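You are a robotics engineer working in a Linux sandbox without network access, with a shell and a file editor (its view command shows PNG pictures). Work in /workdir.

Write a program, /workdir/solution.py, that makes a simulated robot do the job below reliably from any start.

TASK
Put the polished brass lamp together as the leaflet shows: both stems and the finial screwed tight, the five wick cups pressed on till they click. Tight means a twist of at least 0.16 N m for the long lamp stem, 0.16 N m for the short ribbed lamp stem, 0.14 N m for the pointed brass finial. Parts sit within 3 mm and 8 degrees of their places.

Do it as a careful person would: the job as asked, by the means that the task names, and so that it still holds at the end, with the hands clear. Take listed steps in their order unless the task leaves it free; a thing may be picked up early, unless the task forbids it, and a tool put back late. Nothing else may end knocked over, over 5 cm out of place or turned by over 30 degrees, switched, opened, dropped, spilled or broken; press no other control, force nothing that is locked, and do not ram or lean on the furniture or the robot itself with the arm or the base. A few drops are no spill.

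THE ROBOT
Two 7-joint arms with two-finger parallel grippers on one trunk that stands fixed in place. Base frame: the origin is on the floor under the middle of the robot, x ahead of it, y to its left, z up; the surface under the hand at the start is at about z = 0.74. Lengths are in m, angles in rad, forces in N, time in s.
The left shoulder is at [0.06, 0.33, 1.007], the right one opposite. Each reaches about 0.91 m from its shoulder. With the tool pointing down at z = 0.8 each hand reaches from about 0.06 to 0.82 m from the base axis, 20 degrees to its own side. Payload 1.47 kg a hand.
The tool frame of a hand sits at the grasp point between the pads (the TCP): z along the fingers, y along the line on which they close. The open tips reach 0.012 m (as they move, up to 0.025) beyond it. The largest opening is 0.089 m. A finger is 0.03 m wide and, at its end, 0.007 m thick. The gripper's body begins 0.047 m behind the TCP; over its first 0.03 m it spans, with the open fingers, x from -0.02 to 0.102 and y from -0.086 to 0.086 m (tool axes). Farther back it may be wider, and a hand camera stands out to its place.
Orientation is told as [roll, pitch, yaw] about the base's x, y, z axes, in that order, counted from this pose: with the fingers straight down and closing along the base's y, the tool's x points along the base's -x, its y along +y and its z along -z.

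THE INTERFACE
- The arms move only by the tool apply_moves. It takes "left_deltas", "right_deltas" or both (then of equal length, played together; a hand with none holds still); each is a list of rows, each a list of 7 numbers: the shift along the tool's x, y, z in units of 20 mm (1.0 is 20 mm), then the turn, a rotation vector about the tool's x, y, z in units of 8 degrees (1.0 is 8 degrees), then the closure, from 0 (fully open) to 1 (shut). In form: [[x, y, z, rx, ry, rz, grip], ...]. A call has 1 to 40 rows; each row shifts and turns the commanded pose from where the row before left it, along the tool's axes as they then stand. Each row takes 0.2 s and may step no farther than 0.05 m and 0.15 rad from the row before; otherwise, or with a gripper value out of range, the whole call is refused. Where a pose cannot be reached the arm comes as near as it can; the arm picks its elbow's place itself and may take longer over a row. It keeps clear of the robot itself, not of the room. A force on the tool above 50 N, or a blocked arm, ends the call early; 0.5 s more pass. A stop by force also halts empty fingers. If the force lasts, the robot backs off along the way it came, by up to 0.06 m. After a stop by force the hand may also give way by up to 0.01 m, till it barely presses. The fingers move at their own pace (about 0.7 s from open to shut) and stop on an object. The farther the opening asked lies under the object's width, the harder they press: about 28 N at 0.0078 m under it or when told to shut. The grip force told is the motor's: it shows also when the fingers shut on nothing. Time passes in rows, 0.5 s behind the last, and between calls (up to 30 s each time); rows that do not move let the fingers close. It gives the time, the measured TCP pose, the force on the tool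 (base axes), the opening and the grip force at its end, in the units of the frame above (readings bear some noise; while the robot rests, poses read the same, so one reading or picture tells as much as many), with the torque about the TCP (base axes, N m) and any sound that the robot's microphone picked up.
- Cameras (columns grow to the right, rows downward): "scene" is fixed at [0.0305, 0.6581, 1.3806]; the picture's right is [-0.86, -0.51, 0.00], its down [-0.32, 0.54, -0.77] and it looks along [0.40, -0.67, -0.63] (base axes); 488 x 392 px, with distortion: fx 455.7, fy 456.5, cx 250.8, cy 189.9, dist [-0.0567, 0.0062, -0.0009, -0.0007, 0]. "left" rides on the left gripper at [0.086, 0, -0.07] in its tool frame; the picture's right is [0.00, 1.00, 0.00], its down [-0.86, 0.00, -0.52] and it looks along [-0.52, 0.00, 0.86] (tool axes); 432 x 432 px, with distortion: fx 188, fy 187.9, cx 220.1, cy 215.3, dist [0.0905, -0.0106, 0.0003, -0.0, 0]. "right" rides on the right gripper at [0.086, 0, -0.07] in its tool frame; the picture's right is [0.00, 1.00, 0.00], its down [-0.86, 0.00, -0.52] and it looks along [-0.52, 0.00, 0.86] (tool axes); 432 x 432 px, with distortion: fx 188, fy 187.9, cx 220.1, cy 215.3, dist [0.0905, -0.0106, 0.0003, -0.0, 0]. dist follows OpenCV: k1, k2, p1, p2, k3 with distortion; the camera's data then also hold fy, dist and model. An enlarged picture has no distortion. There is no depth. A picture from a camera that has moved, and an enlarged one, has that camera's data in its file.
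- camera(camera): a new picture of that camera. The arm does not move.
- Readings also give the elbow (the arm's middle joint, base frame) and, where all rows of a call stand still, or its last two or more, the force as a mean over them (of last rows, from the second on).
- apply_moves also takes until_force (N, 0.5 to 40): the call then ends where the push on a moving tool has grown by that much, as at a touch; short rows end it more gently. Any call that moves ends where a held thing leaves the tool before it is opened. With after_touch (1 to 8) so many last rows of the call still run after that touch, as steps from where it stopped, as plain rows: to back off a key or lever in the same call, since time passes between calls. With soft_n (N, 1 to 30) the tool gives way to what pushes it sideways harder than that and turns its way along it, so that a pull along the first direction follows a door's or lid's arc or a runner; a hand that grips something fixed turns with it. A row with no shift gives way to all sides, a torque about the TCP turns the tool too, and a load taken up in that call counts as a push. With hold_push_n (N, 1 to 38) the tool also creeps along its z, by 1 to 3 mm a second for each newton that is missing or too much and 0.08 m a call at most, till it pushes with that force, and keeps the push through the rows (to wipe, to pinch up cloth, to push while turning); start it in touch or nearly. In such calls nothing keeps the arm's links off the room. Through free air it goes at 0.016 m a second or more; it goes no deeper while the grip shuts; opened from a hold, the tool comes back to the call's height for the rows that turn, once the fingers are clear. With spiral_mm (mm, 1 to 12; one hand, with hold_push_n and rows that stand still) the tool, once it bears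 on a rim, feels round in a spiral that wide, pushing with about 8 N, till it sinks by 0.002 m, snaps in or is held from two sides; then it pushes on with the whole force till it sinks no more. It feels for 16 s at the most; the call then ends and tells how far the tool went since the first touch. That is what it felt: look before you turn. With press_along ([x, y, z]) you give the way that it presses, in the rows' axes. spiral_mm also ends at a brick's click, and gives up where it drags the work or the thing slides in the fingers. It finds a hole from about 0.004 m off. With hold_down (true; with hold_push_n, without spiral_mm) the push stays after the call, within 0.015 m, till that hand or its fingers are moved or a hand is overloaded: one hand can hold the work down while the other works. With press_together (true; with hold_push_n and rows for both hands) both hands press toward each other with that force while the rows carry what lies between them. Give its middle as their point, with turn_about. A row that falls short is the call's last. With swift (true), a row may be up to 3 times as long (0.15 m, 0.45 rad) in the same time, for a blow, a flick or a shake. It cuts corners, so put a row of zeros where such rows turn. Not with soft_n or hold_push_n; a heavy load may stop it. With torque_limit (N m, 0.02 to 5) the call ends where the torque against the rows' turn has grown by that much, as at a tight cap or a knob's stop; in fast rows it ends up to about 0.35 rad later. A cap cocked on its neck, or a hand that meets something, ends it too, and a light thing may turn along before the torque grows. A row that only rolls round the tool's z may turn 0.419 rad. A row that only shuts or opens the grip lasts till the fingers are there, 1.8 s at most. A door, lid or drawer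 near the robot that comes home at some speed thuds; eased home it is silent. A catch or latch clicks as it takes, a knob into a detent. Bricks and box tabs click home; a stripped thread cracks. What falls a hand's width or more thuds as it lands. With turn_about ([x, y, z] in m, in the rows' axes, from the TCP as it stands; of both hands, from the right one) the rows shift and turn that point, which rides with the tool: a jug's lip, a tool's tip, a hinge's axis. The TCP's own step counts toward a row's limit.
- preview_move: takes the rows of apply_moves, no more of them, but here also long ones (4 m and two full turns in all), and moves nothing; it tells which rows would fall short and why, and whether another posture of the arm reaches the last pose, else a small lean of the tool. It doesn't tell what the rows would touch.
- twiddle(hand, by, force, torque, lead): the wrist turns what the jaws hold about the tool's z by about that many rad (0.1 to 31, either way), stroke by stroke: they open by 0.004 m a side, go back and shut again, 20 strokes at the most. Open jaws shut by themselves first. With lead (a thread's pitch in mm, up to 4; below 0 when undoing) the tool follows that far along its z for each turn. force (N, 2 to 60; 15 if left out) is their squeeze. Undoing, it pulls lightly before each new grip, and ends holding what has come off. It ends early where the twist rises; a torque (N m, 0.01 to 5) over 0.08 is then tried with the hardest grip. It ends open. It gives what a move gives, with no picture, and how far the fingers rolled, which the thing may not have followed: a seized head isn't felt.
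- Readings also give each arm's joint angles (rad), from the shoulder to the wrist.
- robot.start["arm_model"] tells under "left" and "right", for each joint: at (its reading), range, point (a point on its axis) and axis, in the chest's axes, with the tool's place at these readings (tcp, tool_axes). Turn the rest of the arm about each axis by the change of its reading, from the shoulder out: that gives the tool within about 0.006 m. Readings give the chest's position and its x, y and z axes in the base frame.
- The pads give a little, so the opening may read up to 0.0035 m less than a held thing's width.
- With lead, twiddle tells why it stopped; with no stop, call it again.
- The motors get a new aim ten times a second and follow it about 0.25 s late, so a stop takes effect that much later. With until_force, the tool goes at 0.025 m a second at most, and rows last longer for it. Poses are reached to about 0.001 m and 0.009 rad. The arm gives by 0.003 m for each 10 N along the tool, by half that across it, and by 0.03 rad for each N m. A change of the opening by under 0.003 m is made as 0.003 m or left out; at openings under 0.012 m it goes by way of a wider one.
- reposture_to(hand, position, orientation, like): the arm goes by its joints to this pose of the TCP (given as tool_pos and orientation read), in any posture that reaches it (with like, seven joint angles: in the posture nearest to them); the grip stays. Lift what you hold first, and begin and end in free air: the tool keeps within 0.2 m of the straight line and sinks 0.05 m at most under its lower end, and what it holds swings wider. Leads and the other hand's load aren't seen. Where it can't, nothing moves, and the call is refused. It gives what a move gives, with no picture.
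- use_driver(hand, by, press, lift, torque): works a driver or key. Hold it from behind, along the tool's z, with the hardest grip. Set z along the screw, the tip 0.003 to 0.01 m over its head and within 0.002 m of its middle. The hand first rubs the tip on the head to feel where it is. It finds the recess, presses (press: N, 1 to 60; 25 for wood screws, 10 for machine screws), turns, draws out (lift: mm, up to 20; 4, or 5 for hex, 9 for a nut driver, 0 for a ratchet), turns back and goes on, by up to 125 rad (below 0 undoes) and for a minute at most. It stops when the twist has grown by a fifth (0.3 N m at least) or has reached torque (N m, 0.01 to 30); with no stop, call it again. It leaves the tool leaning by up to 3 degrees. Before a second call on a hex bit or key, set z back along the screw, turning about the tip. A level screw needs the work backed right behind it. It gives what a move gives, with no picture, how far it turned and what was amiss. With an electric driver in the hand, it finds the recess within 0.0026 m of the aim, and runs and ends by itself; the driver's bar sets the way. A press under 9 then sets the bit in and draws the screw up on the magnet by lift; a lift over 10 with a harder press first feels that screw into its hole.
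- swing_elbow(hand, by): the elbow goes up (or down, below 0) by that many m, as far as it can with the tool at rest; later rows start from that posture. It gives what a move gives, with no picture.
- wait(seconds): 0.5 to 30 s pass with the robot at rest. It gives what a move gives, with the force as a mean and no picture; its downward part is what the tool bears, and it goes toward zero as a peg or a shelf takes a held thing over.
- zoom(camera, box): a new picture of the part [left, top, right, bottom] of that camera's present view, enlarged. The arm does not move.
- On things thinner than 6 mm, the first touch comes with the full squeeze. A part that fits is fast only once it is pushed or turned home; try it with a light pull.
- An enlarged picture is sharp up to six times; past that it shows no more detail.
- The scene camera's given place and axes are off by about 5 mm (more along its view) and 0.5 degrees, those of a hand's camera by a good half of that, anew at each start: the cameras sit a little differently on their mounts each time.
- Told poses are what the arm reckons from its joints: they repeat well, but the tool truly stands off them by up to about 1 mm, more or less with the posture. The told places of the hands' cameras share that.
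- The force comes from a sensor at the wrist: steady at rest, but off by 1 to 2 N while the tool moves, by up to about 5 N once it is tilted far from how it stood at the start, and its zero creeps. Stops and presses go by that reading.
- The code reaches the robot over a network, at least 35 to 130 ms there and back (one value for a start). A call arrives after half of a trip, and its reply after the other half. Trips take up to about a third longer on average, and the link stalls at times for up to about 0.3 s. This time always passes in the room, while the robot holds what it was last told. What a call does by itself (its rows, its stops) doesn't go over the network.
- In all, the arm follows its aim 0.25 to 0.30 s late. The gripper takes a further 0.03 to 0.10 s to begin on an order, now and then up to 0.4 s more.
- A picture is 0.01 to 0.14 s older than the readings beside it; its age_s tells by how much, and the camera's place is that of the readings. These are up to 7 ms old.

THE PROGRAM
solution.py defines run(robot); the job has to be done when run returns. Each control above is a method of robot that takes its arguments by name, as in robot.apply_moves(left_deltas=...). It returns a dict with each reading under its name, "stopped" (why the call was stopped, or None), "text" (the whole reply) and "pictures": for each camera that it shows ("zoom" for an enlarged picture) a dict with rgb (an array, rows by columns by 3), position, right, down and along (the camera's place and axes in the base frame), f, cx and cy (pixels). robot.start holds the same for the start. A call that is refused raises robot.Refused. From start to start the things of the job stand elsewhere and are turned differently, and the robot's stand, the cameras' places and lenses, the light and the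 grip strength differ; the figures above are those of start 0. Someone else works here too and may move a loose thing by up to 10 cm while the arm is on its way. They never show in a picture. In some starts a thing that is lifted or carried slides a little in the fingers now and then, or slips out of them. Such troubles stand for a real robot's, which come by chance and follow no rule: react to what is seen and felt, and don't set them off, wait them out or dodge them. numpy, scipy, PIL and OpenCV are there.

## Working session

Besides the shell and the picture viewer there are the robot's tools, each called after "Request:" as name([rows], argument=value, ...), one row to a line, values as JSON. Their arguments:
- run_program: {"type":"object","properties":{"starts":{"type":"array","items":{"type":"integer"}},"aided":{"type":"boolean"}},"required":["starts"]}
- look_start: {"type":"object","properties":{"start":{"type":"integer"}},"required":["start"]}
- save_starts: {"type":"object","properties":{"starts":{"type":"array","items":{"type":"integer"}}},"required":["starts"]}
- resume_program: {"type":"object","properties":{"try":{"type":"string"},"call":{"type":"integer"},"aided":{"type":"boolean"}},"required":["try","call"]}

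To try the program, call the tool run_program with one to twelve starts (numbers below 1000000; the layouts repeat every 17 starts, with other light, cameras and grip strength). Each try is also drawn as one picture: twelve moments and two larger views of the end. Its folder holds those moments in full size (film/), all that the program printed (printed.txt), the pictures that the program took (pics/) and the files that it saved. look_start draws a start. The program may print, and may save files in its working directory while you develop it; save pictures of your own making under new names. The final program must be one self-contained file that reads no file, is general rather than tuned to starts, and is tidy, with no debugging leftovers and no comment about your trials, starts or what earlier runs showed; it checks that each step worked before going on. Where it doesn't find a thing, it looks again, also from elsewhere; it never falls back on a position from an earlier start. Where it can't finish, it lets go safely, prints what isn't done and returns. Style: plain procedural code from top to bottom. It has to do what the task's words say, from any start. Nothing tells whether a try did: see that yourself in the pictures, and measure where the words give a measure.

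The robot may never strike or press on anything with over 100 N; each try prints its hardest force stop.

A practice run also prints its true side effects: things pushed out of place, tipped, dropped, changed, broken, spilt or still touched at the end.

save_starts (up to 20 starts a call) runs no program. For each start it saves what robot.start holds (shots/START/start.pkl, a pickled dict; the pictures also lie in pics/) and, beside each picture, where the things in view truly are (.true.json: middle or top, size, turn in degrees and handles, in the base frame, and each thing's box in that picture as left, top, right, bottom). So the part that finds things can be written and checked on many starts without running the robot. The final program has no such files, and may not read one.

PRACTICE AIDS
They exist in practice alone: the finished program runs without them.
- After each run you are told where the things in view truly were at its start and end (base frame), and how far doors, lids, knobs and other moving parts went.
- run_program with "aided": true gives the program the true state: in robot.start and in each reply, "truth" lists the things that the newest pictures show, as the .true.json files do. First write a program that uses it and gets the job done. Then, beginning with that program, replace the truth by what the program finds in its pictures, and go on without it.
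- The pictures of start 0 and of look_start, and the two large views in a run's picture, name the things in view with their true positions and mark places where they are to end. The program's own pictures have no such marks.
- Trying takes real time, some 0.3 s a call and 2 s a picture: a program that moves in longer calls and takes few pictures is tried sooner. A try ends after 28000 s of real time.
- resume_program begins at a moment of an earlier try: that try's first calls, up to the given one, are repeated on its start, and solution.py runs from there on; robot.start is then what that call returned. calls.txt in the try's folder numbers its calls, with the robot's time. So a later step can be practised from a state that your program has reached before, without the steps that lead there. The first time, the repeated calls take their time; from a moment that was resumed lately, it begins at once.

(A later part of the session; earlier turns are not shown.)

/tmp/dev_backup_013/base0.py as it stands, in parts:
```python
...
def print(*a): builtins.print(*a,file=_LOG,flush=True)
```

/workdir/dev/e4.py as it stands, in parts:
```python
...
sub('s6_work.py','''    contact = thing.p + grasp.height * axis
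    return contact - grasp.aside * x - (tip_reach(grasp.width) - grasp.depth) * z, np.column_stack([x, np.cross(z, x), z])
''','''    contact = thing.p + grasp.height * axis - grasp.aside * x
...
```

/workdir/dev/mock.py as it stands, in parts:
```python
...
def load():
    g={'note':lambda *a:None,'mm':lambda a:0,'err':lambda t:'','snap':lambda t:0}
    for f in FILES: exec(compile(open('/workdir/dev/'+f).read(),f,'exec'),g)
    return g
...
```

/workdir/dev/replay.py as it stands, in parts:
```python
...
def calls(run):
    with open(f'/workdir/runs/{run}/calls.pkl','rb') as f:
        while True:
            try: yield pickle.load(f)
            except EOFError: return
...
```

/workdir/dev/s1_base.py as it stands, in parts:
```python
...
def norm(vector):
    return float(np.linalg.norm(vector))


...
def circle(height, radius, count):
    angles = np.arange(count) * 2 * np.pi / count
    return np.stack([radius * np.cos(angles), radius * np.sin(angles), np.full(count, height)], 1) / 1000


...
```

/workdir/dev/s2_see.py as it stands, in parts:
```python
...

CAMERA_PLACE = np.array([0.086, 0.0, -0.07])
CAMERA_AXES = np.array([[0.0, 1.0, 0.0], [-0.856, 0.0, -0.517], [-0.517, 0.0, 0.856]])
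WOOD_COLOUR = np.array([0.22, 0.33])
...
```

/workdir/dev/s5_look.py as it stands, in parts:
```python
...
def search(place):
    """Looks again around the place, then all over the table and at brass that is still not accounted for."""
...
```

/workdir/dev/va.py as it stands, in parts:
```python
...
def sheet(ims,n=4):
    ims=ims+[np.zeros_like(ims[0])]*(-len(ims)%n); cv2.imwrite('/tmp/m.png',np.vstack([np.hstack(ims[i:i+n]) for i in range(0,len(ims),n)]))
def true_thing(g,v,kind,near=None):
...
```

Request:
run_program(starts=[120,121,122,123,124,125,126,127,128,129])

```text
start 120: the program ran to its end; ended at 1466 s after 1185 calls; force stops 0; side effects: none; picture: runs/022_start120/film.png
truly, at the start (base frame, m): wide drip dish middle [0.544, 0.234, 0.762], turned 5.0 degrees; brass bead middle [0.289, 0.157, 0.762], turned 6.0 degrees; five-armed lamp ring middle [0.334, 0.36, 0.764], turned 75.0 degrees; brass bead middle [0.236, 0.106, 0.762], turned -5.0 degrees; five-lipped oil bowl middle [0.485, -0.092, 0.763], turned -172.0 degrees; long lamp stem middle [0.391, 0.164, 0.769], turned 116.0 degrees; short ribbed lamp stem middle [0.244, -0.195, 0.766], turned 44.0 degrees; small wick cup middle [0.323, -0.047, 0.765], turned 66.0 degrees; small wick cup middle [0.215, 0.166, 0.755], turned 90.0 degrees; small wick cup middle [0.346, -0.302, 0.753], turned -81.0 degrees; small wick cup middle [0.433, -0.294, 0.753], turned 169.0 degrees; small wick cup middle [0.328, -0.227, 0.765], turned 162.0 degrees; pointed brass finial middle [0.262, -0.089, 0.765], turned -18.0 degrees; brass lamp foot middle [0.429, 0.06, 0.799], turned 90.0 degrees; red felt board middle [0.389, 0.06, 0.746], turned -90.0 degrees; brass lamp leaflet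 middle [0.726, -0.203, 0.873], turned -98.0 degrees
truly, at the end (base frame, m): wide drip dish middle [0.418, 0.069, 0.808], turned -15.0 degrees; brass bead middle [0.417, 0.07, 0.828], turned -20.0 degrees; five-armed lamp ring middle [0.413, 0.072, 0.92], turned 64.0 degrees; brass bead middle [0.417, 0.069, 0.942], turned -25.0 degrees; five-lipped oil bowl middle [0.417, 0.069, 1.008], turned -153.0 degrees; long lamp stem middle [0.418, 0.069, 0.899], turned -12.0 degrees; short ribbed lamp stem middle [0.418, 0.069, 0.99], turned 65.0 degrees; small wick cup middle [0.473, 0.079, 0.938], turned 54.0 degrees; small wick cup middle [0.367, 0.094, 0.938], turned 73.0 degrees; small wick cup middle [0.379, 0.029, 0.938], turned 109.0 degrees; small wick cup middle [0.425, 0.125, 0.938], turned -95.0 degrees; pointed brass finial middle [0.418, 0.069, 1.047], turned -96.0 degrees
Trying again: the dish slipped out of the fingers
Trying again: the bead slipped out of the fingers
The lamp is put together.

start 121: the program ran to its end; ended at 1439 s after 1161 calls; force stops 0; side effects: none; picture: runs/022_start121/film.png
truly, at the start (base frame, m): wide drip dish middle [0.593, 0.198, 0.762], turned -138.0 degrees; brass bead middle [0.337, 0.031, 0.762], turned 166.0 degrees; five-armed lamp ring middle [0.416, 0.171, 0.764], turned 85.0 degrees; brass bead middle [0.577, -0.156, 0.762], turned -21.0 degrees; five-lipped oil bowl middle [0.578, -0.263, 0.763], turned -106.0 degrees; long lamp stem middle [0.345, -0.043, 0.767], turned 7.0 degrees; short ribbed lamp stem middle [0.397, -0.147, 0.766], turned 173.0 degrees; small wick cup middle [0.289, -0.271, 0.765], turned 169.0 degrees; small wick cup middle [0.306, -0.172,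 0.765], turned 135.0 degrees; small wick cup middle [0.388, -0.214, 0.765], turned -86.0 degrees; small wick cup middle [0.416, -0.403, 0.753], turned 148.0 degrees; small wick cup middle [0.352, -0.385, 0.755], turned -152.0 degrees; pointed brass finial middle [0.482, -0.389, 0.754], turned -162.0 degrees; brass lamp foot middle [0.479, -0.04, 0.799], turned 90.0 degrees; red felt board middle [0.439, -0.04, 0.746], turned -90.0 degrees; brass lamp leaflet middle [0.77, -0.271, 0.873], turned -99.0 degrees
truly, at the end (base frame, m): wide drip dish middle [0.456, -0.041, 0.808], turned -156.0 degrees; brass bead middle [0.457, -0.041, 0.942], turned 159.0 degrees; five-armed lamp ring middle [0.452, -0.039, 0.92], turned 69.0 degrees; brass bead middle [0.457, -0.041, 0.828], turned -36.0 degrees; five-lipped oil bowl middle [0.457, -0.042, 1.008], turned -76.0 degrees; long lamp stem middle [0.457, -0.041, 0.899], turned -98.0 degrees; short ribbed lamp stem middle [0.457, -0.041, 0.99], turned 69.0 degrees; small wick cup middle [0.422, -0.085, 0.938], turned 50.0 degrees; small wick cup middle [0.487, -0.088, 0.938], turned 73.0 degrees; small wick cup middle [0.511, -0.027, 0.938], turned -66.0 degrees; small wick cup middle [0.405, -0.021, 0.938], turned -61.0 degrees; small wick cup middle [0.46, 0.015, 0.938], turned -40.0 degrees; pointed brass finial middle [0.457, -0.041, 1.047], turned 160.0 degrees
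Trying again: not all parts were found: cup
Trying again: the short slipped out of the fingers
The lamp is put together.

start 122: the program ran to its end; ended at 1575 s after 1234 calls; force stops 0; side effects: none; picture: runs/022_start122/film.png
truly, at the start (base frame, m): wide drip dish middle [0.564, 0.243, 0.762], turned -114.0 degrees; brass bead middle [0.588, 0.022, 0.762], turned 123.0 degrees; five-armed lamp ring middle [0.373, 0.157, 0.764], turned -84.0 degrees; brass bead middle [0.298, -0.01, 0.762], turned -9.0 degrees; five-lipped oil bowl middle [0.502, -0.368, 0.763], turned 57.0 degrees; long lamp stem middle [0.563, 0.089, 0.767], turned -108.0 degrees; short ribbed lamp stem middle [0.584, -0.179, 0.766], turned -46.0 degrees; small wick cup middle [0.286, -0.136, 0.765], turned 98.0 degrees; small wick cup middle [0.34, -0.118, 0.765], turned 105.0 degrees; small wick cup middle [0.307, -0.225, 0.765], turned 3.0 degrees; small wick cup middle [0.305, -0.34, 0.765], turned 154.0 degrees; small wick cup middle [0.392, -0.409, 0.753], turned -73.0 degrees; pointed brass finial middle [0.363, -0.198, 0.765], turned -99.0 degrees; brass lamp foot middle [0.479, -0.04, 0.799], turned 90.0 degrees; red felt board middle [0.439, -0.04, 0.746], turned -90.0 degrees; brass lamp leaflet middle [0.777, -0.236, 0.873], turned -92.0 degrees
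truly, at the end (base frame, m): wide drip dish middle [0.443, -0.035, 0.808], turned 178.0 degrees; brass bead middle [0.444, -0.036, 0.828], turned 53.0 degrees; five-armed lamp ring middle [0.448, -0.038, 0.92], turned -120.0 degrees; brass bead middle [0.444, -0.036, 0.942], turned -57.0 degrees; five-lipped oil bowl middle [0.444, -0.036, 1.008], turned 24.0 degrees; long lamp stem middle [0.443, -0.036, 0.899], turned -46.0 degrees; short ribbed lamp stem middle [0.443, -0.036, 0.99], turned -39.0 degrees; small wick cup middle [0.485, 0.002, 0.938], turned 56.0 degrees; small wick cup middle [0.492, -0.063, 0.938], turned 77.0 degrees; small wick cup middle [0.433, -0.091, 0.938], turned -107.0 degrees; small wick cup middle [0.421, 0.015, 0.938], turned -87.0 degrees; small wick cup middle [0.388, -0.042, 0.938], turned -11.0 degrees; pointed brass finial middle [0.443, -0.036, 1.047], turned 24.0 degrees
Trying again: the fingers missed the long
Trying again: the long slipped out of the fingers
Trying again: the bead slipped out of the fingers
Trying again: the cup did not go on
The lamp is put together.

start 123: the program ran to its end; ended at 1516 s after 1185 calls; force stops 0; side effects: none; picture: runs/022_start123/film.png
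truly, at the start (base frame, m): wide drip dish middle [0.668, 0.249, 0.762], turned -155.0 degrees; brass bead middle [0.481, -0.036, 0.762], turned -6.0 degrees; five-armed lamp ring middle [0.449, 0.193, 0.764], turned 110.0 degrees; brass bead middle [0.717, -0.148, 0.75], turned 1.0 degrees; five-lipped oil bowl middle [0.642, -0.359, 0.763], turned -87.0 degrees; long lamp stem middle [0.694, -0.067, 0.766], turned 135.0 degrees; short ribbed lamp stem middle [0.472, -0.109, 0.766], turned -2.0 degrees; small wick cup middle [0.426, 0.06, 0.765], turned 77.0 degrees; small wick cup middle [0.423, -0.037, 0.765], turned -52.0 degrees; small wick cup middle [0.512, -0.252, 0.765], turned -121.0 degrees; small wick cup middle [0.517, -0.386, 0.753], turned 10.0 degrees; small wick cup middle [0.485, -0.325, 0.765], turned 41.0 degrees; pointed brass finial middle [0.417, -0.211, 0.766], turned 59.0 degrees; brass lamp foot middle [0.579, -0.04, 0.799], turned 90.0 degrees; red felt board middle [0.539, -0.04, 0.746], turned -90.0 degrees
truly, at the end (base frame, m): wide drip dish middle [0.58, -0.04, 0.808], turned -155.0 degrees; brass bead middle [0.58, -0.039, 0.828], turned -6.0 degrees; five-armed lamp ring middle [0.576, -0.04, 0.92], turned 94.0 degrees; five-lipped oil bowl middle [0.581, -0.039, 1.008], turned -123.0 degrees; long lamp stem middle [0.581, -0.039, 0.899], turned -105.0 degrees; short ribbed lamp stem middle [0.581, -0.039, 0.99], turned -9.0 degrees; small wick cup middle [0.624, -0.003, 0.938], turned 106.0 degrees; small wick cup middle [0.525, -0.043, 0.938], turned -14.0 degrees; small wick cup middle [0.629, -0.069, 0.938], turned -150.0 degrees; small wick cup middle [0.56, 0.012, 0.938], turned -125.0 degrees; small wick cup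 middle [0.568, -0.094, 0.938], turned -38.0 degrees; pointed brass finial middle [0.581, -0.039, 1.047], turned 93.0 degrees
Trying again: no place was found for the long
The lamp is put together.

start 124: the program ran to its end; ended at 1404 s after 1189 calls; force stops 0; side effects: none; picture: runs/022_start124/film.png
truly, at the start (base frame, m): wide drip dish middle [0.586, 0.247, 0.762], turned -13.0 degrees; brass bead middle [0.355, 0.128, 0.762], turned 165.0 degrees; five-armed lamp ring middle [0.349, 0.243, 0.764], turned 110.0 degrees; brass bead middle [0.338, -0.031, 0.762], turned 9.0 degrees; five-lipped oil bowl middle [0.492, -0.332, 0.759], turned 127.0 degrees; long lamp stem middle [0.475, 0.143, 0.767], turned 21.0 degrees; short ribbed lamp stem middle [0.638, -0.08, 0.754], turned -28.0 degrees; small wick cup middle [0.291, 0.045, 0.765], turned 17.0 degrees; small wick cup middle [0.331, -0.096, 0.765], turned -117.0 degrees; small wick cup middle [0.364, -0.334, 0.755], turned -135.0 degrees; small wick cup middle [0.31, -0.154, 0.765], turned 165.0 degrees; small wick cup middle [0.3, -0.225, 0.765], turned 88.0 degrees; pointed brass finial middle [0.42, -0.15, 0.765], turned 36.0 degrees; brass lamp leaflet middle [0.77, -0.259, 0.873], turned -87.0 degrees; brass lamp foot middle [0.479, 0.01, 0.799], turned 90.0 degrees; red felt board middle [0.439, 0.01, 0.746], turned -90.0 degrees
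truly, at the end (base frame, m): wide drip dish middle [0.478, 0.019, 0.808], turned -25.0 degrees; brass bead middle [0.478, 0.018, 0.942], turned 163.0 degrees; five-armed lamp ring middle [0.472, 0.02, 0.92], turned 77.0 degrees; brass bead middle [0.477, 0.019, 0.828], turned -3.0 degrees; five-lipped oil bowl middle [0.476, 0.018, 1.008], turned 151.0 degrees; long lamp stem middle [0.477, 0.018, 0.899], turned -146.0 degrees; short ribbed lamp stem middle [0.477, 0.018, 0.99], turned -116.0 degrees; small wick cup middle [0.514, -0.024, 0.938], turned -26.0 degrees; small wick cup middle [0.529, 0.04, 0.938], turned -115.0 degrees; small wick cup middle [0.423, 0.031, 0.938], turned 88.0 degrees; small wick cup middle [0.473, 0.074, 0.938], turned -101.0 degrees; small wick cup middle [0.448, -0.029, 0.938], turned -39.0 degrees; pointed brass finial middle [0.477, 0.018, 1.047], turned -46.0 degrees
Trying again: the ring slipped out of the fingers
Trying again: the ring slipped out of the fingers
The lamp is put together.

start 125: the program ran to its end; ended at 1754 s after 1318 calls; force stops 0; side effects: none; picture: runs/022_start125/film.png
truly, at the start (base frame, m): wide drip dish middle [0.49, 0.343, 0.762], turned -143.0 degrees; brass bead middle [0.327, 0.149, 0.762], turned -12.0 degrees; five-armed lamp ring middle [0.287, 0.349, 0.764], turned 168.0 degrees; brass bead middle [0.25, -0.02, 0.762], turned -124.0 degrees; five-lipped oil bowl middle [0.404, -0.059, 0.763], turned 71.0 degrees; long lamp stem middle [0.619, 0.237, 0.755], turned -162.0 degrees; short ribbed lamp stem middle [0.323, 0.06, 0.766], turned -74.0 degrees; small wick cup middle [0.238, 0.168, 0.765], turned -101.0 degrees; small wick cup middle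 [0.511, -0.025, 0.765], turned 32.0 degrees; small wick cup middle [0.306, -0.15, 0.765], turned 120.0 degrees; small wick cup middle [0.315, -0.251, 0.753], turned 2.0 degrees; small wick cup middle [0.428, -0.236, 0.755], turned -159.0 degrees; pointed brass finial middle [0.568, -0.079, 0.753], turned -32.0 degrees; brass lamp foot middle [0.429, 0.11, 0.799], turned 90.0 degrees; red felt board middle [0.389, 0.11, 0.746], turned -90.0 degrees; teal t-shirt middle [0.778, 0.39, 0.775], its own corners (two of the hem, then the upper outer ends) [[0.697, 0.395, 0.742], [0.773, 0.413, 0.741], [0.794, 0.292, 0.741], [0.717, 0.463, 0.743]], the middle of its top edge [0.87, 0.338, 0.742], 17% lying open
truly, at the end (base frame, m): wide drip dish middle [0.446, 0.177, 0.808], turned 143.0 degrees; brass bead middle [0.447, 0.176, 0.828], turned -88.0 degrees; five-armed lamp ring middle [0.441, 0.176, 0.92], turned 96.0 degrees; brass bead middle [0.447, 0.177, 0.942], turned 158.0 degrees; five-lipped oil bowl middle [0.447, 0.177, 1.008], turned 96.0 degrees; long lamp stem middle [0.446, 0.176, 0.899], turned 43.0 degrees; short ribbed lamp stem middle [0.446, 0.176, 0.99], turned 1.0 degrees; small wick cup middle [0.435, 0.121, 0.938], turned -170.0 degrees; small wick cup middle [0.488, 0.213, 0.938], turned 142.0 degrees; small wick cup middle [0.424, 0.227, 0.938], turned -124.0 degrees; small wick cup middle [0.391, 0.171, 0.938], turned -163.0 degrees; small wick cup middle [0.495, 0.148, 0.938], turned -160.0 degrees; pointed brass finial middle [0.446, 0.176, 1.047], turned -21.0 degrees
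Trying again: the cup did not go on
Trying again: the finial is not where it was
The lamp is put together.

start 126: the program ran to its end; ended at 1288 s after 1111 calls; force stops 0; side effects: none; picture: runs/022_start126/film.png
truly, at the start (base frame, m): wide drip dish middle [0.611, 0.251, 0.762], turned -50.0 degrees; brass bead middle [0.502, 0.077, 0.762], turned -152.0 degrees; five-armed lamp ring middle [0.399, 0.193, 0.764], turned 110.0 degrees; brass bead middle [0.462, -0.164, 0.762], turned 67.0 degrees; five-lipped oil bowl middle [0.577, -0.206, 0.763], turned 7.0 degrees; long lamp stem middle [0.651, -0.035, 0.765], turned 52.0 degrees; short ribbed lamp stem middle [0.368, -0.029, 0.766], turned 21.0 degrees; small wick cup middle [0.394, -0.1, 0.765], turned 90.0 degrees; small wick cup middle [0.335, -0.108, 0.765], turned -74.0 degrees; small wick cup middle [0.482, -0.295, 0.765], turned 8.0 degrees; small wick cup middle [0.571, -0.394, 0.755], turned -18.0 degrees; small wick cup middle [0.356, -0.18, 0.765], turned -135.0 degrees; pointed brass finial middle [0.645, -0.296, 0.765], turned -165.0 degrees; brass lamp foot middle [0.529, -0.04, 0.799], turned 90.0 degrees; red felt board middle [0.489, -0.04, 0.746], turned -90.0 degrees
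truly, at the end (base frame, m): wide drip dish middle [0.531, -0.042, 0.808], turned -51.0 degrees; brass bead middle [0.53, -0.041, 0.828], turned -153.0 degrees; five-armed lamp ring middle [0.524, -0.041, 0.92], turned 94.0 degrees; brass bead middle [0.53, -0.041, 0.942], turned 70.0 degrees; five-lipped oil bowl middle [0.53, -0.041, 1.008], turned 24.0 degrees; long lamp stem middle [0.53, -0.041, 0.899], turned 66.0 degrees; short ribbed lamp stem middle [0.53, -0.041, 0.99], turned 91.0 degrees; small wick cup middle [0.572, -0.005, 0.938], turned 130.0 degrees; small wick cup middle [0.509, 0.011, 0.938], turned -68.0 degrees; small wick cup middle [0.516, -0.095, 0.938], turned 112.0 degrees; small wick cup middle [0.577, -0.071, 0.938], turned 61.0 degrees; small wick cup middle [0.474, -0.045, 0.938], turned -68.0 degrees; pointed brass finial middle [0.53, -0.041, 1.047], turned 80.0 degrees
Trying again: the fingers missed the cup
The lamp is put together.

start 127: the program ran to its end; ended at 1656 s after 1707 calls; force stops 0; side effects: sa cup2 is still touched; picture: runs/022_start127/film.png
truly, at the start (base frame, m): wide drip dish middle [0.491, 0.277, 0.762], turned 138.0 degrees; brass bead middle [0.543, 0.085, 0.762], turned 8.0 degrees; five-armed lamp ring middle [0.299, 0.243, 0.764], turned 110.0 degrees; brass bead middle [0.404, -0.11, 0.762], turned 90.0 degrees; five-lipped oil bowl middle [0.516, -0.332, 0.759], turned -25.0 degrees; long lamp stem middle [0.319, 0.078, 0.766], turned 43.0 degrees; short ribbed lamp stem middle [0.287, -0.111, 0.766], turned 174.0 degrees; small wick cup middle [0.294, -0.05, 0.765], turned 90.0 degrees; small wick cup middle [0.236, -0.066, 0.765], turned 50.0 degrees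; small wick cup middle [0.54, -0.227, 0.765], turned -135.0 degrees; small wick cup middle [0.38, -0.19, 0.765], turned 39.0 degrees; small wick cup middle [0.562, -0.165, 0.755], turned -91.0 degrees; pointed brass finial middle [0.38, -0.354, 0.753], turned -58.0 degrees; brass lamp foot middle [0.429, 0.01, 0.799], turned 90.0 degrees; red felt board middle [0.389, 0.01, 0.746], turned -90.0 degrees; brass lamp leaflet middle [0.734, -0.264, 0.873], turned -100.0 degrees
truly, at the end (base frame, m): wide drip dish middle [0.416, 0.017, 0.808], turned 115.0 degrees; brass bead middle [0.417, 0.016, 0.942], turned -10.0 degrees; five-armed lamp ring middle [0.413, 0.019, 0.92], turned 59.0 degrees; brass bead middle [0.417, 0.017, 0.828], turned 63.0 degrees; five-lipped oil bowl middle [0.516, -0.332, 0.759], turned -25.0 degrees; long lamp stem middle [0.417, 0.016, 0.899], turned -43.0 degrees; short ribbed lamp stem middle [0.417, 0.016, 0.99], turned -126.0 degrees; small wick cup middle [0.44, -0.035, 0.938], turned 23.0 degrees; small wick cup middle [0.125, -0.055, 0.753], turned 43.0 degrees; small wick cup middle [0.429, 0.071, 0.938], turned -55.0 degrees; small wick cup middle [0.473, 0.021, 0.938], turned 61.0 degrees; small wick cup middle [0.375, -0.021, 0.938], turned -92.0 degrees; pointed brass finial middle [0.408, -0.366, 0.768], turned -112.0 degrees
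Trying again: the cup slipped out of the fingers
Trying again: the cup is missing
Trying again: the cup is missing
Trying again: the cup is missing
Trying again: the cup is missing
Trying again: the cup is missing
Trying again: the cup is missing
Trying again: the cup is missing
Trying again: the cup is missing
Not finished: the cup is missing. Still to be put on: cup, bowl, finial

start 128: the program ran to its end; ended at 1378 s after 1111 calls; force stops 0; side effects: none; picture: runs/022_start128/film.png
truly, at the start (base frame, m): wide drip dish middle [0.477, 0.236, 0.762], turned 86.0 degrees; brass bead middle [0.32, 0.169, 0.762], turned 10.0 degrees; five-armed lamp ring middle [0.31, 0.33, 0.764], turned -52.0 degrees; brass bead middle [0.257, 0.006, 0.762], turned 173.0 degrees; five-lipped oil bowl middle [0.514, -0.29, 0.763], turned 154.0 degrees; long lamp stem middle [0.552, 0.132, 0.767], turned -10.0 degrees; short ribbed lamp stem middle [0.375, -0.101, 0.766], turned 90.0 degrees; small wick cup middle [0.236, -0.072, 0.765], turned 63.0 degrees; small wick cup middle [0.252, 0.055, 0.765], turned 2.0 degrees; small wick cup middle [0.404, -0.162, 0.765], turned -87.0 degrees; small wick cup middle [0.373, -0.284, 0.765], turned 92.0 degrees; small wick cup middle [0.546, -0.137, 0.765], turned 40.0 degrees; pointed brass finial middle [0.25, -0.144, 0.765], turned -27.0 degrees; brass lamp foot middle [0.429, 0.01, 0.799], turned 90.0 degrees; red felt board middle [0.389, 0.01, 0.746], turned -90.0 degrees; brass lamp leaflet middle [0.73, -0.247, 0.873], turned -101.0 degrees
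truly, at the end (base frame, m): wide drip dish middle [0.428, 0.009, 0.808], turned 72.0 degrees; brass bead middle [0.428, 0.008, 0.942], turned -2.0 degrees; five-armed lamp ring middle [0.427, 0.013, 0.92], turned 19.0 degrees; brass bead middle [0.428, 0.008, 0.828], turned 154.0 degrees; five-lipped oil bowl middle [0.427, 0.008, 1.008], turned 163.0 degrees; long lamp stem middle [0.428, 0.008, 0.899], turned -167.0 degrees; short ribbed lamp stem middle [0.428, 0.008, 0.99], turned -71.0 degrees; small wick cup middle [0.412, -0.046, 0.938], turned -41.0 degrees; small wick cup middle [0.473, 0.042, 0.938], turned 29.0 degrees; small wick cup middle [0.474, -0.024, 0.938], turned -124.0 degrees; small wick cup middle [0.41, 0.061, 0.938], turned -155.0 degrees; small wick cup middle [0.372, 0.007, 0.938], turned -38.0 degrees; pointed brass finial middle [0.428, 0.008, 1.047], turned 109.0 degrees
Trying again: the cup slipped out of the fingers
The lamp is put together.

start 129: the program ran to its end; ended at 1346 s after 1090 calls; force stops 0; side effects: none; picture: runs/022_start129/film.png
truly, at the start (base frame, m): wide drip dish middle [0.609, 0.293, 0.76], turned 19.0 degrees; brass bead middle [0.587, 0.067, 0.762], turned 80.0 degrees; five-armed lamp ring middle [0.358, 0.358, 0.764], turned -74.0 degrees; brass bead middle [0.553, -0.054, 0.762], turned -1.0 degrees; five-lipped oil bowl middle [0.565, -0.218, 0.763], turned -32.0 degrees; long lamp stem middle [0.62, 0.163, 0.756], turned 39.0 degrees; short ribbed lamp stem middle [0.607, -0.072, 0.757], turned -84.0 degrees; small wick cup middle [0.344, 0.0, 0.765], turned 90.0 degrees; small wick cup middle [0.284, -0.055, 0.765], turned -90.0 degrees; small wick cup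 middle [0.456, -0.202, 0.765], turned 21.0 degrees; small wick cup middle [0.466, -0.282, 0.754], turned -114.0 degrees; small wick cup middle [0.314, -0.268, 0.765], turned 21.0 degrees; pointed brass finial middle [0.39, -0.26, 0.766], turned -59.0 degrees; brass lamp foot middle [0.479, 0.06, 0.799], turned 90.0 degrees; red felt board middle [0.439, 0.06, 0.746], turned -90.0 degrees; brass lamp leaflet middle [0.743, -0.19, 0.873], turned -90.0 degrees
truly, at the end (base frame, m): wide drip dish middle [0.477, 0.079, 0.808], turned 3.0 degrees; brass bead middle [0.476, 0.079, 0.828], turned 63.0 degrees; five-armed lamp ring middle [0.481, 0.081, 0.92], turned -70.0 degrees; brass bead middle [0.476, 0.079, 0.942], turned -12.0 degrees; five-lipped oil bowl middle [0.476, 0.079, 1.008], turned 3.0 degrees; long lamp stem middle [0.476, 0.079, 0.899], turned 0.0 degrees; short ribbed lamp stem middle [0.476, 0.079, 0.99], turned 85.0 degrees; small wick cup middle [0.528, 0.099, 0.938], turned 111.0 degrees; small wick cup middle [0.511, 0.035, 0.938], turned -142.0 degrees; small wick cup middle [0.474, 0.135, 0.938], turned 110.0 degrees; small wick cup middle [0.422, 0.094, 0.938], turned 50.0 degrees; small wick cup middle [0.445, 0.033, 0.938], turned -105.0 degrees; pointed brass finial middle [0.476, 0.079, 1.047], turned 17.0 degrees
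The lamp is put together.
```

```bash
cd /workdir/runs; ls 022_start120 022_start120/film; ls 022_start120/pics | wc -l; ls 022_start120/pics | tail -4; python3 -c "
from PIL import Image
import glob
for f in sorted(glob.glob('022_start120/film/*'))[-3:]+['022_start120/film.png']:
    if f.endswith('png'): print(f,Image.open(f).size)"
```

```text
022_start120:
calls.txt
film
film.png
pics
printed.txt
solution.py

022_start120/film:
00_0s.png
01_38s.png
02_112s.png
03_170s.png
04_247s.png
05_342s.png
06_523s.png
07_721s.png
08_888s.png
09_1037s.png
10_1277s.png
11_1466s.png
468
977_zoom.json
977_zoom.png
978_zoom.json
978_zoom.png
022_start120/film/09_1037s.png (640, 400)
022_start120/film/10_1277s.png (640, 400)
022_start120/film/11_1466s.png (640, 400)
022_start120/film.png (1280, 1000)
```

View /workdir/runs/022_start125/film.png

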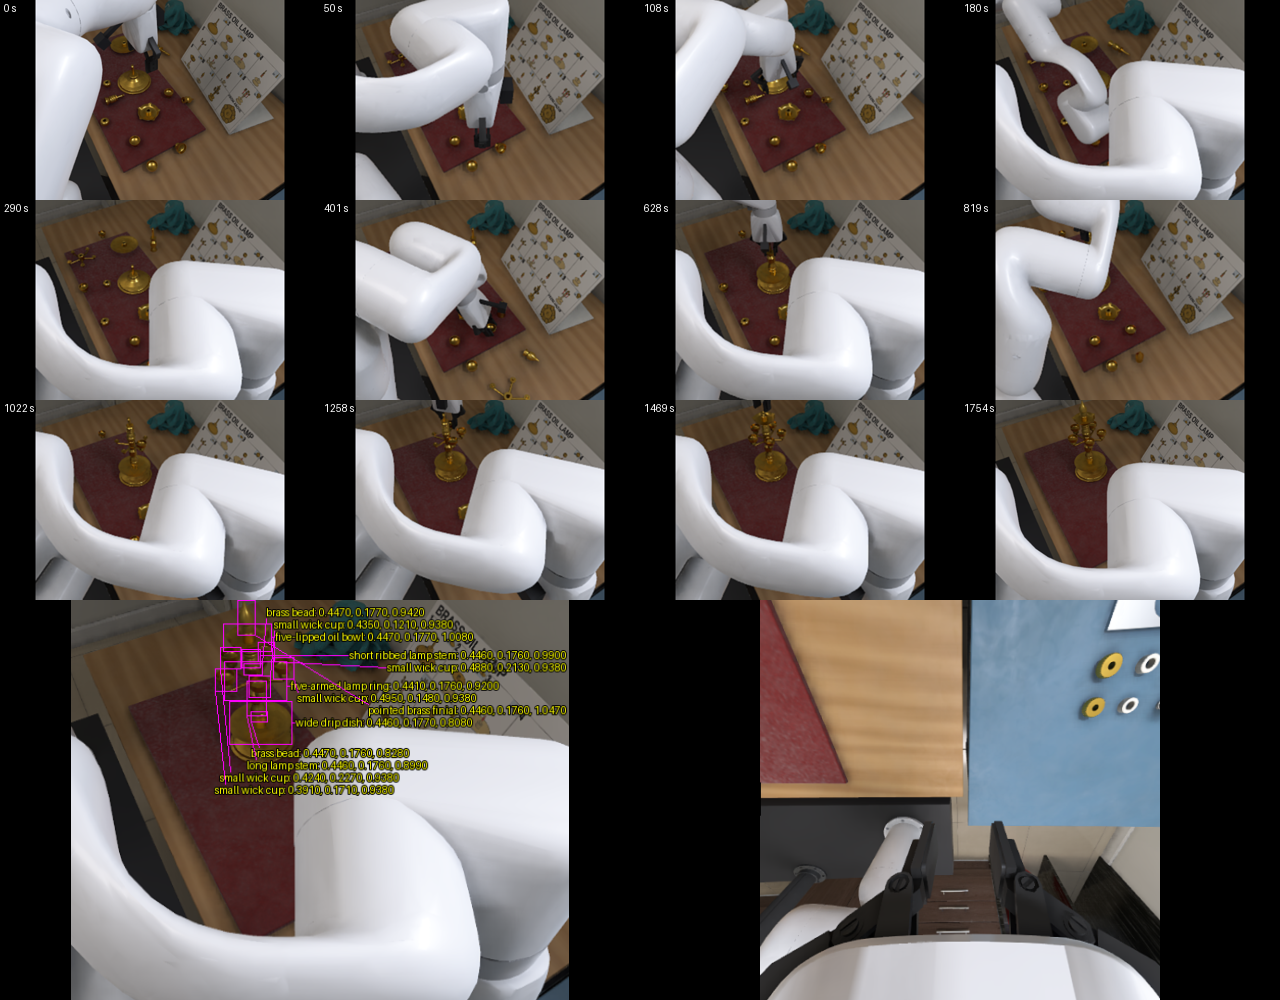

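```bash
cd /workdir/dev; cat ../runs/022_start120/pics/978_zoom.json | head -c 900; echo; cat > pv.py <<'E'
"""Pictures of a run that has no call log."""
import json,glob,re,cv2,numpy as np
def pics(run):
    out={}
    for f in glob.glob(f'/workdir/runs/{run}/pics/*_zoom.json'): out[int(re.search(r'(\d+)_zoom',f)[1])]=f
    return dict(sorted(out.items()))
def pic(f):
    d=json.load(open(f)); d['rgb']=cv2.imread(f[:-4]+'png')[...,::-1]; return d
def times(run):
    return {int(l.split()[0]):(float(l.split()[1]),l.split()[3]) for l in open(f'/workdir/runs/{run}/calls.txt') if l[0].isdigit()}
E
python3 - <<'E'
from pv import *
P=pics('022_start125'); T=times('022_start125'); print(list(P)[-20:], [k for k,v in T.items() if v[1]=='zoom'][-20:])
E
```

```text
{"position": [0.3183, -0.0328, 1.076], "right": [-0.7076, 0.7066, -0.0002], "down": [0.6057, 0.6067, 0.5149], "along": [0.3639, 0.3642, -0.8573], "f": 343.6, "cx": 227.6, "cy": 130.7, "age_s": 0.024}
[1252, 1345, 1350, 1351, 1352, 1353, 1354, 1355, 1361, 1362, 1363, 1364, 1365, 1366, 1372, 1373, 1374, 1375, 1376, 1377] [1191, 1282, 1287, 1288, 1289, 1290, 1291, 1292, 1298, 1299, 1300, 1301, 1302, 1303, 1309, 1310, 1311, 1312, 1313, 1314]
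```

```bash
cd /workdir/dev; cat > c22.py <<'E'
from pv import *
import sys
from mock import load
g=load()
ends=eval(sys.argv[1]); rows=[]
for run,(x,y) in ends.items():
    P=list(pics(run).values())[-18:]; row=[]
    for k in range(3):
        p=g['stitch']([pic(f) for f in P[6*k:6*k+6]],560.0)
        A=np.array([p['right'],p['down'],p['along']]); pts=np.array([[x+a,y+b,z] for a in(-.07,.07) for b in (-.07,.07) for z in (0.75,0.96)]+[[x,y,1.08]])
        s=(pts-p['position'])@A.T; px=s[:,:2]/s[:,2:]*560+[p['cx'],p['cy']]
        c=(px.min(0)+px.max(0))/2; h=np.ptp(px,axis=0).max()/2; f=130/h
        im=cv2.warpAffine(np.ascontiguousarray(p['rgb'][...,::-1]),np.array([[f,0,130-f*c[0]],[0,f,130-f*c[1]]]),(260,260),flags=cv2.INTER_AREA)
        cv2.putText(im,run[-3:],(4,18),0,0.6,(255,255,255),2); row.append(im)
    rows.append(np.hstack(row))
rows+=[np.zeros_like(rows[0])]*(len(rows)%2)
cv2.imwrite('/tmp/m.png',np.vstack([np.hstack(rows[i:i+2]) for i in range(0,len(rows),2)]))
E
python3 c22.py "{'022_start120':(.418,.069),'022_start121':(.457,-.041),'022_start122':(.443,-.036),'022_start123':(.581,-.039),'022_start124':(.477,.018),'022_start125':(.446,.176),'022_start126':(.53,-.041),'022_start128':(.428,.008),'022_start129':(.476,.079)}"
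```

```text
(no output)
```

View /tmp/m.png

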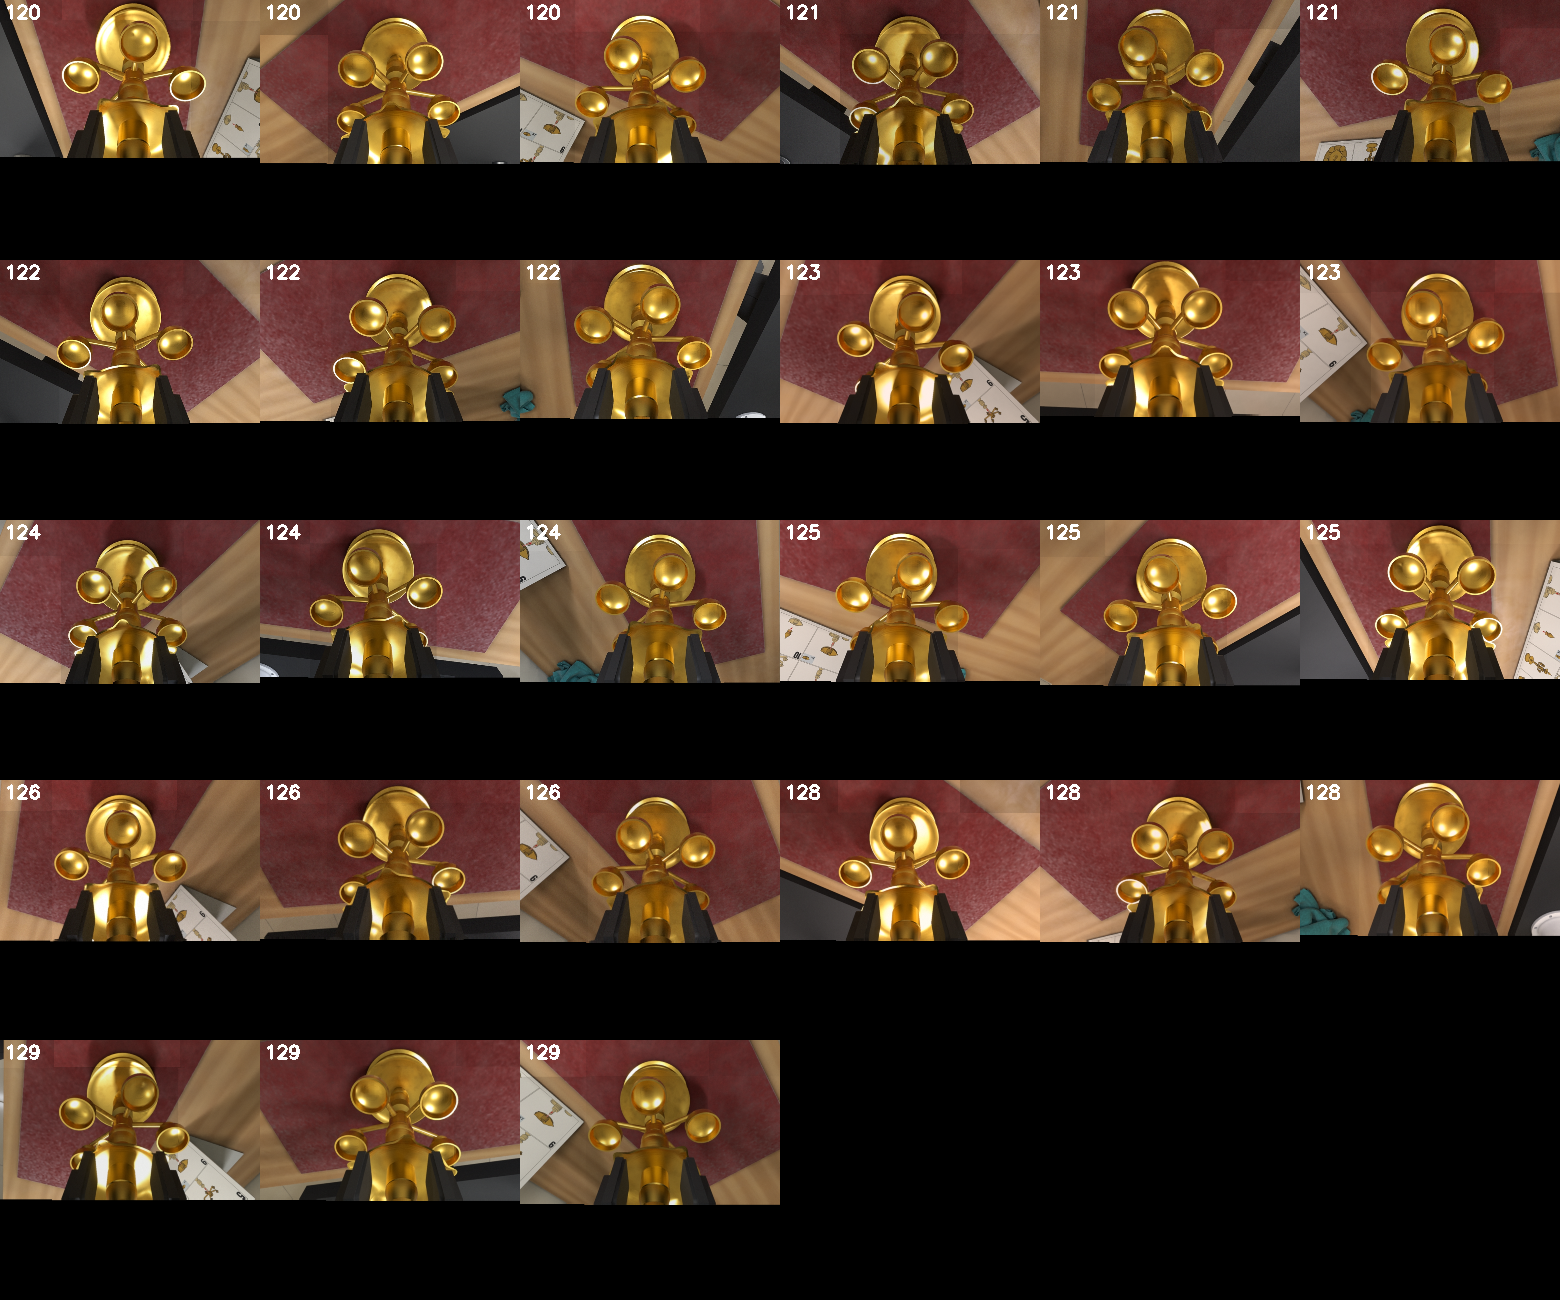

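```bash
cd /workdir/dev; python3 - <<'E'
from pv import *
for run in ('022_start125','022_start122'):
    P=pics(run); T=times(run); Z=[k for k,v in T.items() if v[1]=='zoom']; assert len(Z)==len(P)
    print(run); last=None
    for (n,f),c in zip(P.items(),Z):
        d=json.load(open(f)); A=np.array([d['right'],d['down'],d['along']])
        C=np.array([[0.0, 1.0, 0.0], [-0.856, 0.0, -0.517], [-0.517, 0.0, 0.856]]); R=A.T@C; p=np.array(d['position'])-R@[0.086,0,-0.07]
        if 950<T[c][0]<1450 and 0.97<p[2]<1.012 and (last is None or np.linalg.norm(p-last)>0.0005):
            print('  pic',n,'call',c,'t',T[c][0],np.round(p*1e3,1),'yaw',round(np.arctan2(-R[1,0],-R[0,0]),2)); last=p
E
```

```text
022_start125
  pic 797 call 745 t 972.1 [ 474.3   83.5 1007.9] yaw 2.62
  pic 848 call 795 t 1047.5 [ 508.1  142.1 1006.7] yaw -3.14
  pic 862 call 808 t 1077.9 [ 507.7  141.2 1007. ] yaw -3.14
  pic 875 call 821 t 1108.7 [ 503.3  152.1 1006.7] yaw -3.14
  pic 886 call 832 t 1120.3 [ 500.6  157.5 1007.1] yaw 2.88
  pic 943 call 888 t 1182.8 [ 498.3  156.2 1007.4] yaw 2.87
  pic 994 call 938 t 1248.9 [ 480.2  220.9 1007. ] yaw -2.36
  pic 1044 call 987 t 1317.0 [ 417.6  226.3 1007.6] yaw -1.05
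  pic 1099 call 1041 t 1388.0 [ 390.2  168.2 1006.8] yaw 0.26
022_start122
  pic 830 call 779 t 967.5 [ 461.8    8.8 1007.7] yaw -1.32
  pic 843 call 791 t 997.6 [ 461.7    4.8 1007.4] yaw -1.58
  pic 890 call 837 t 1064.0 [ 467.1    4.2 1006.5] yaw -2.09
  pic 938 call 884 t 1123.0 [ 489.   -58.8 1007.1] yaw 2.88
  pic 987 call 932 t 1198.8 [ 430.7  -92.1 1005.9] yaw 1.32
  pic 1040 call 984 t 1261.3 [ 417.3   12.5 1007.1] yaw -1.05
  pic 1087 call 1030 t 1316.2 [ 387.4  -42.3 1007.8] yaw -0.01
```

```bash
cd /workdir/dev; python3 - <<'E'
from pv import *
P=pics('022_start125'); print([n for n in P if 790<n<950]); T=times('022_start125'); print([(k,v[0]) for k,v in T.items() if 794<k<850])
ns=[n for n in P if n in (848,849,862,863,875,876,886,887,943,944)]
ims=[]
for n in ns:
    im=np.ascontiguousarray(pic(P[n])['rgb'][...,::-1]); im=cv2.resize(im,(380,380)); im=np.uint8(255*(im/255.)**0.8); cv2.putText(im,str(n),(4,18),0,0.6,(255,255,255),2); ims.append(im)
cv2.imwrite('/tmp/m.png',np.vstack([np.hstack(ims[0::2]),np.hstack(ims[1::2])]))
E
```

```text
[797, 798, 823, 833, 841, 848, 849, 862, 863, 875, 876, 886, 887, 895, 896, 897, 898, 899, 900, 901, 902, 906, 911, 927, 935, 943, 944]
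[(795, 1047.5), (796, 1047.6), (797, 1049.9), (798, 1050.8), (799, 1051.7), (800, 1052.5), (801, 1054.0), (802, 1071.3), (803, 1072.5), (804, 1076.0), (805, 1076.1), (806, 1077.0), (807, 1077.8), (808, 1077.9), (809, 1078.1), (810, 1080.3), (811, 1081.3), (812, 1082.2), (813, 1083.0), (814, 1084.7), (815, 1101.9), (816, 1103.2), (817, 1106.7), (818, 1106.8), (819, 1107.7), (820, 1108.6), (821, 1108.7), (822, 1108.8), (823, 1111.0), (824, 1111.9), (825, 1112.7), (826, 1113.6), (827, 1114.8), (828, 1117.9), (829, 1118.0), (830, 1119.3), (831, 1120.2), (832, 1120.3), (833, 1120.4), (834, 1122.6), (835, 1123.4), (836, 1124.3), (837, 1125.2), (838, 1126.4), (839, 1129.5), (840, 1131.3), (841, 1131.4), (842, 1131.5), (843, 1131.7), (844, 1131.8), (845, 1131.9), (846, 1132.0), (847, 1132.5), (848, 1134.0), (849, 1134.2)]
```

View /tmp/m.png

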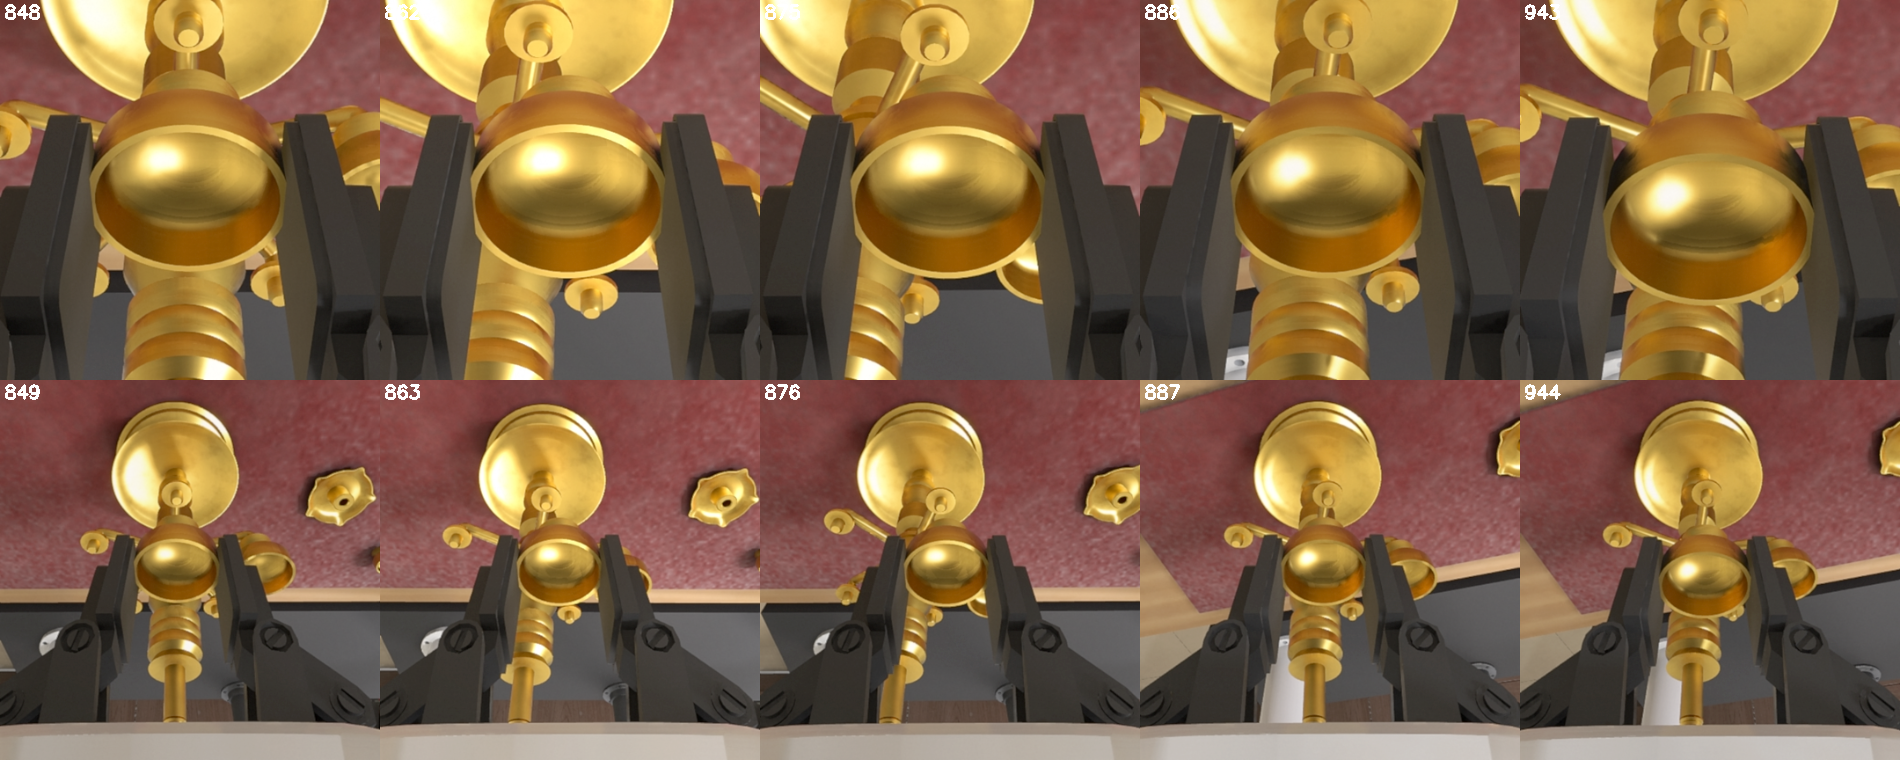

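```bash
cd /workdir/dev; cat > c23.py <<'E'
from pv import *
from mock import load
import sys
g=load(); ims=[]
for run,ns in eval(sys.argv[1]).items():
  P=pics(run)
  for n in ns:
    d=pic(P[n]); A=np.array([d['right'],d['down'],d['along']]); R=A.T@g['CAMERA_AXES']; p=np.array(d['position'])-R@g['CAMERA_PLACE']
    # resample to a fixed window round the nominal cup
    c=(np.array([0,0,0.024])-g['CAMERA_PLACE'])@g['CAMERA_AXES'].T; c=c[:2]/c[2]; F=760
    s=F/d['f']; M=np.array([[s,0,190-F*c[0]-s*d['cx']],[0,s,190-F*c[1]-s*d['cy']]])
    im=cv2.warpAffine(np.ascontiguousarray(d['rgb'][...,::-1]),M,(380,380),flags=cv2.INTER_CUBIC); im=np.uint8(255*(im/255.)**0.8)
    base=0.012+g['tip_reach'](0.035)
    for h,r in ((26,18.1),(0,10.9)):
        pts=g['circle'](h,r,60)*[1,1,-1]+[0,0,base]; q=(pts-g['CAMERA_PLACE'])@g['CAMERA_AXES'].T; px=(q[:,:2]/q[:,2:]-c)*F+190
        for x in px: cv2.circle(im,tuple(int(v) for v in x),1,(255,255,0),-1)
    cv2.putText(im,run[-3:]+' '+str(n),(4,370),0,0.6,(255,255,255),2); ims.append(im)
ims+=[np.zeros_like(ims[0])]*(-len(ims)%5)
cv2.imwrite('/tmp/m.png',np.vstack([np.hstack(ims[i:i+5]) for i in range(0,len(ims),5)]))
E
python3 - <<'E'
from pv import *
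print([n for n in pics('022_start122') if 730<n<900])
E
python3 c23.py "{'022_start125':[797,841,848,886,902,906,935,943,994,1044]}"
```

```text
[786, 792, 798, 806, 807, 817, 818, 830, 831, 843, 844, 851, 852, 853, 854, 855, 856, 857, 862, 877, 882, 890, 891]
```

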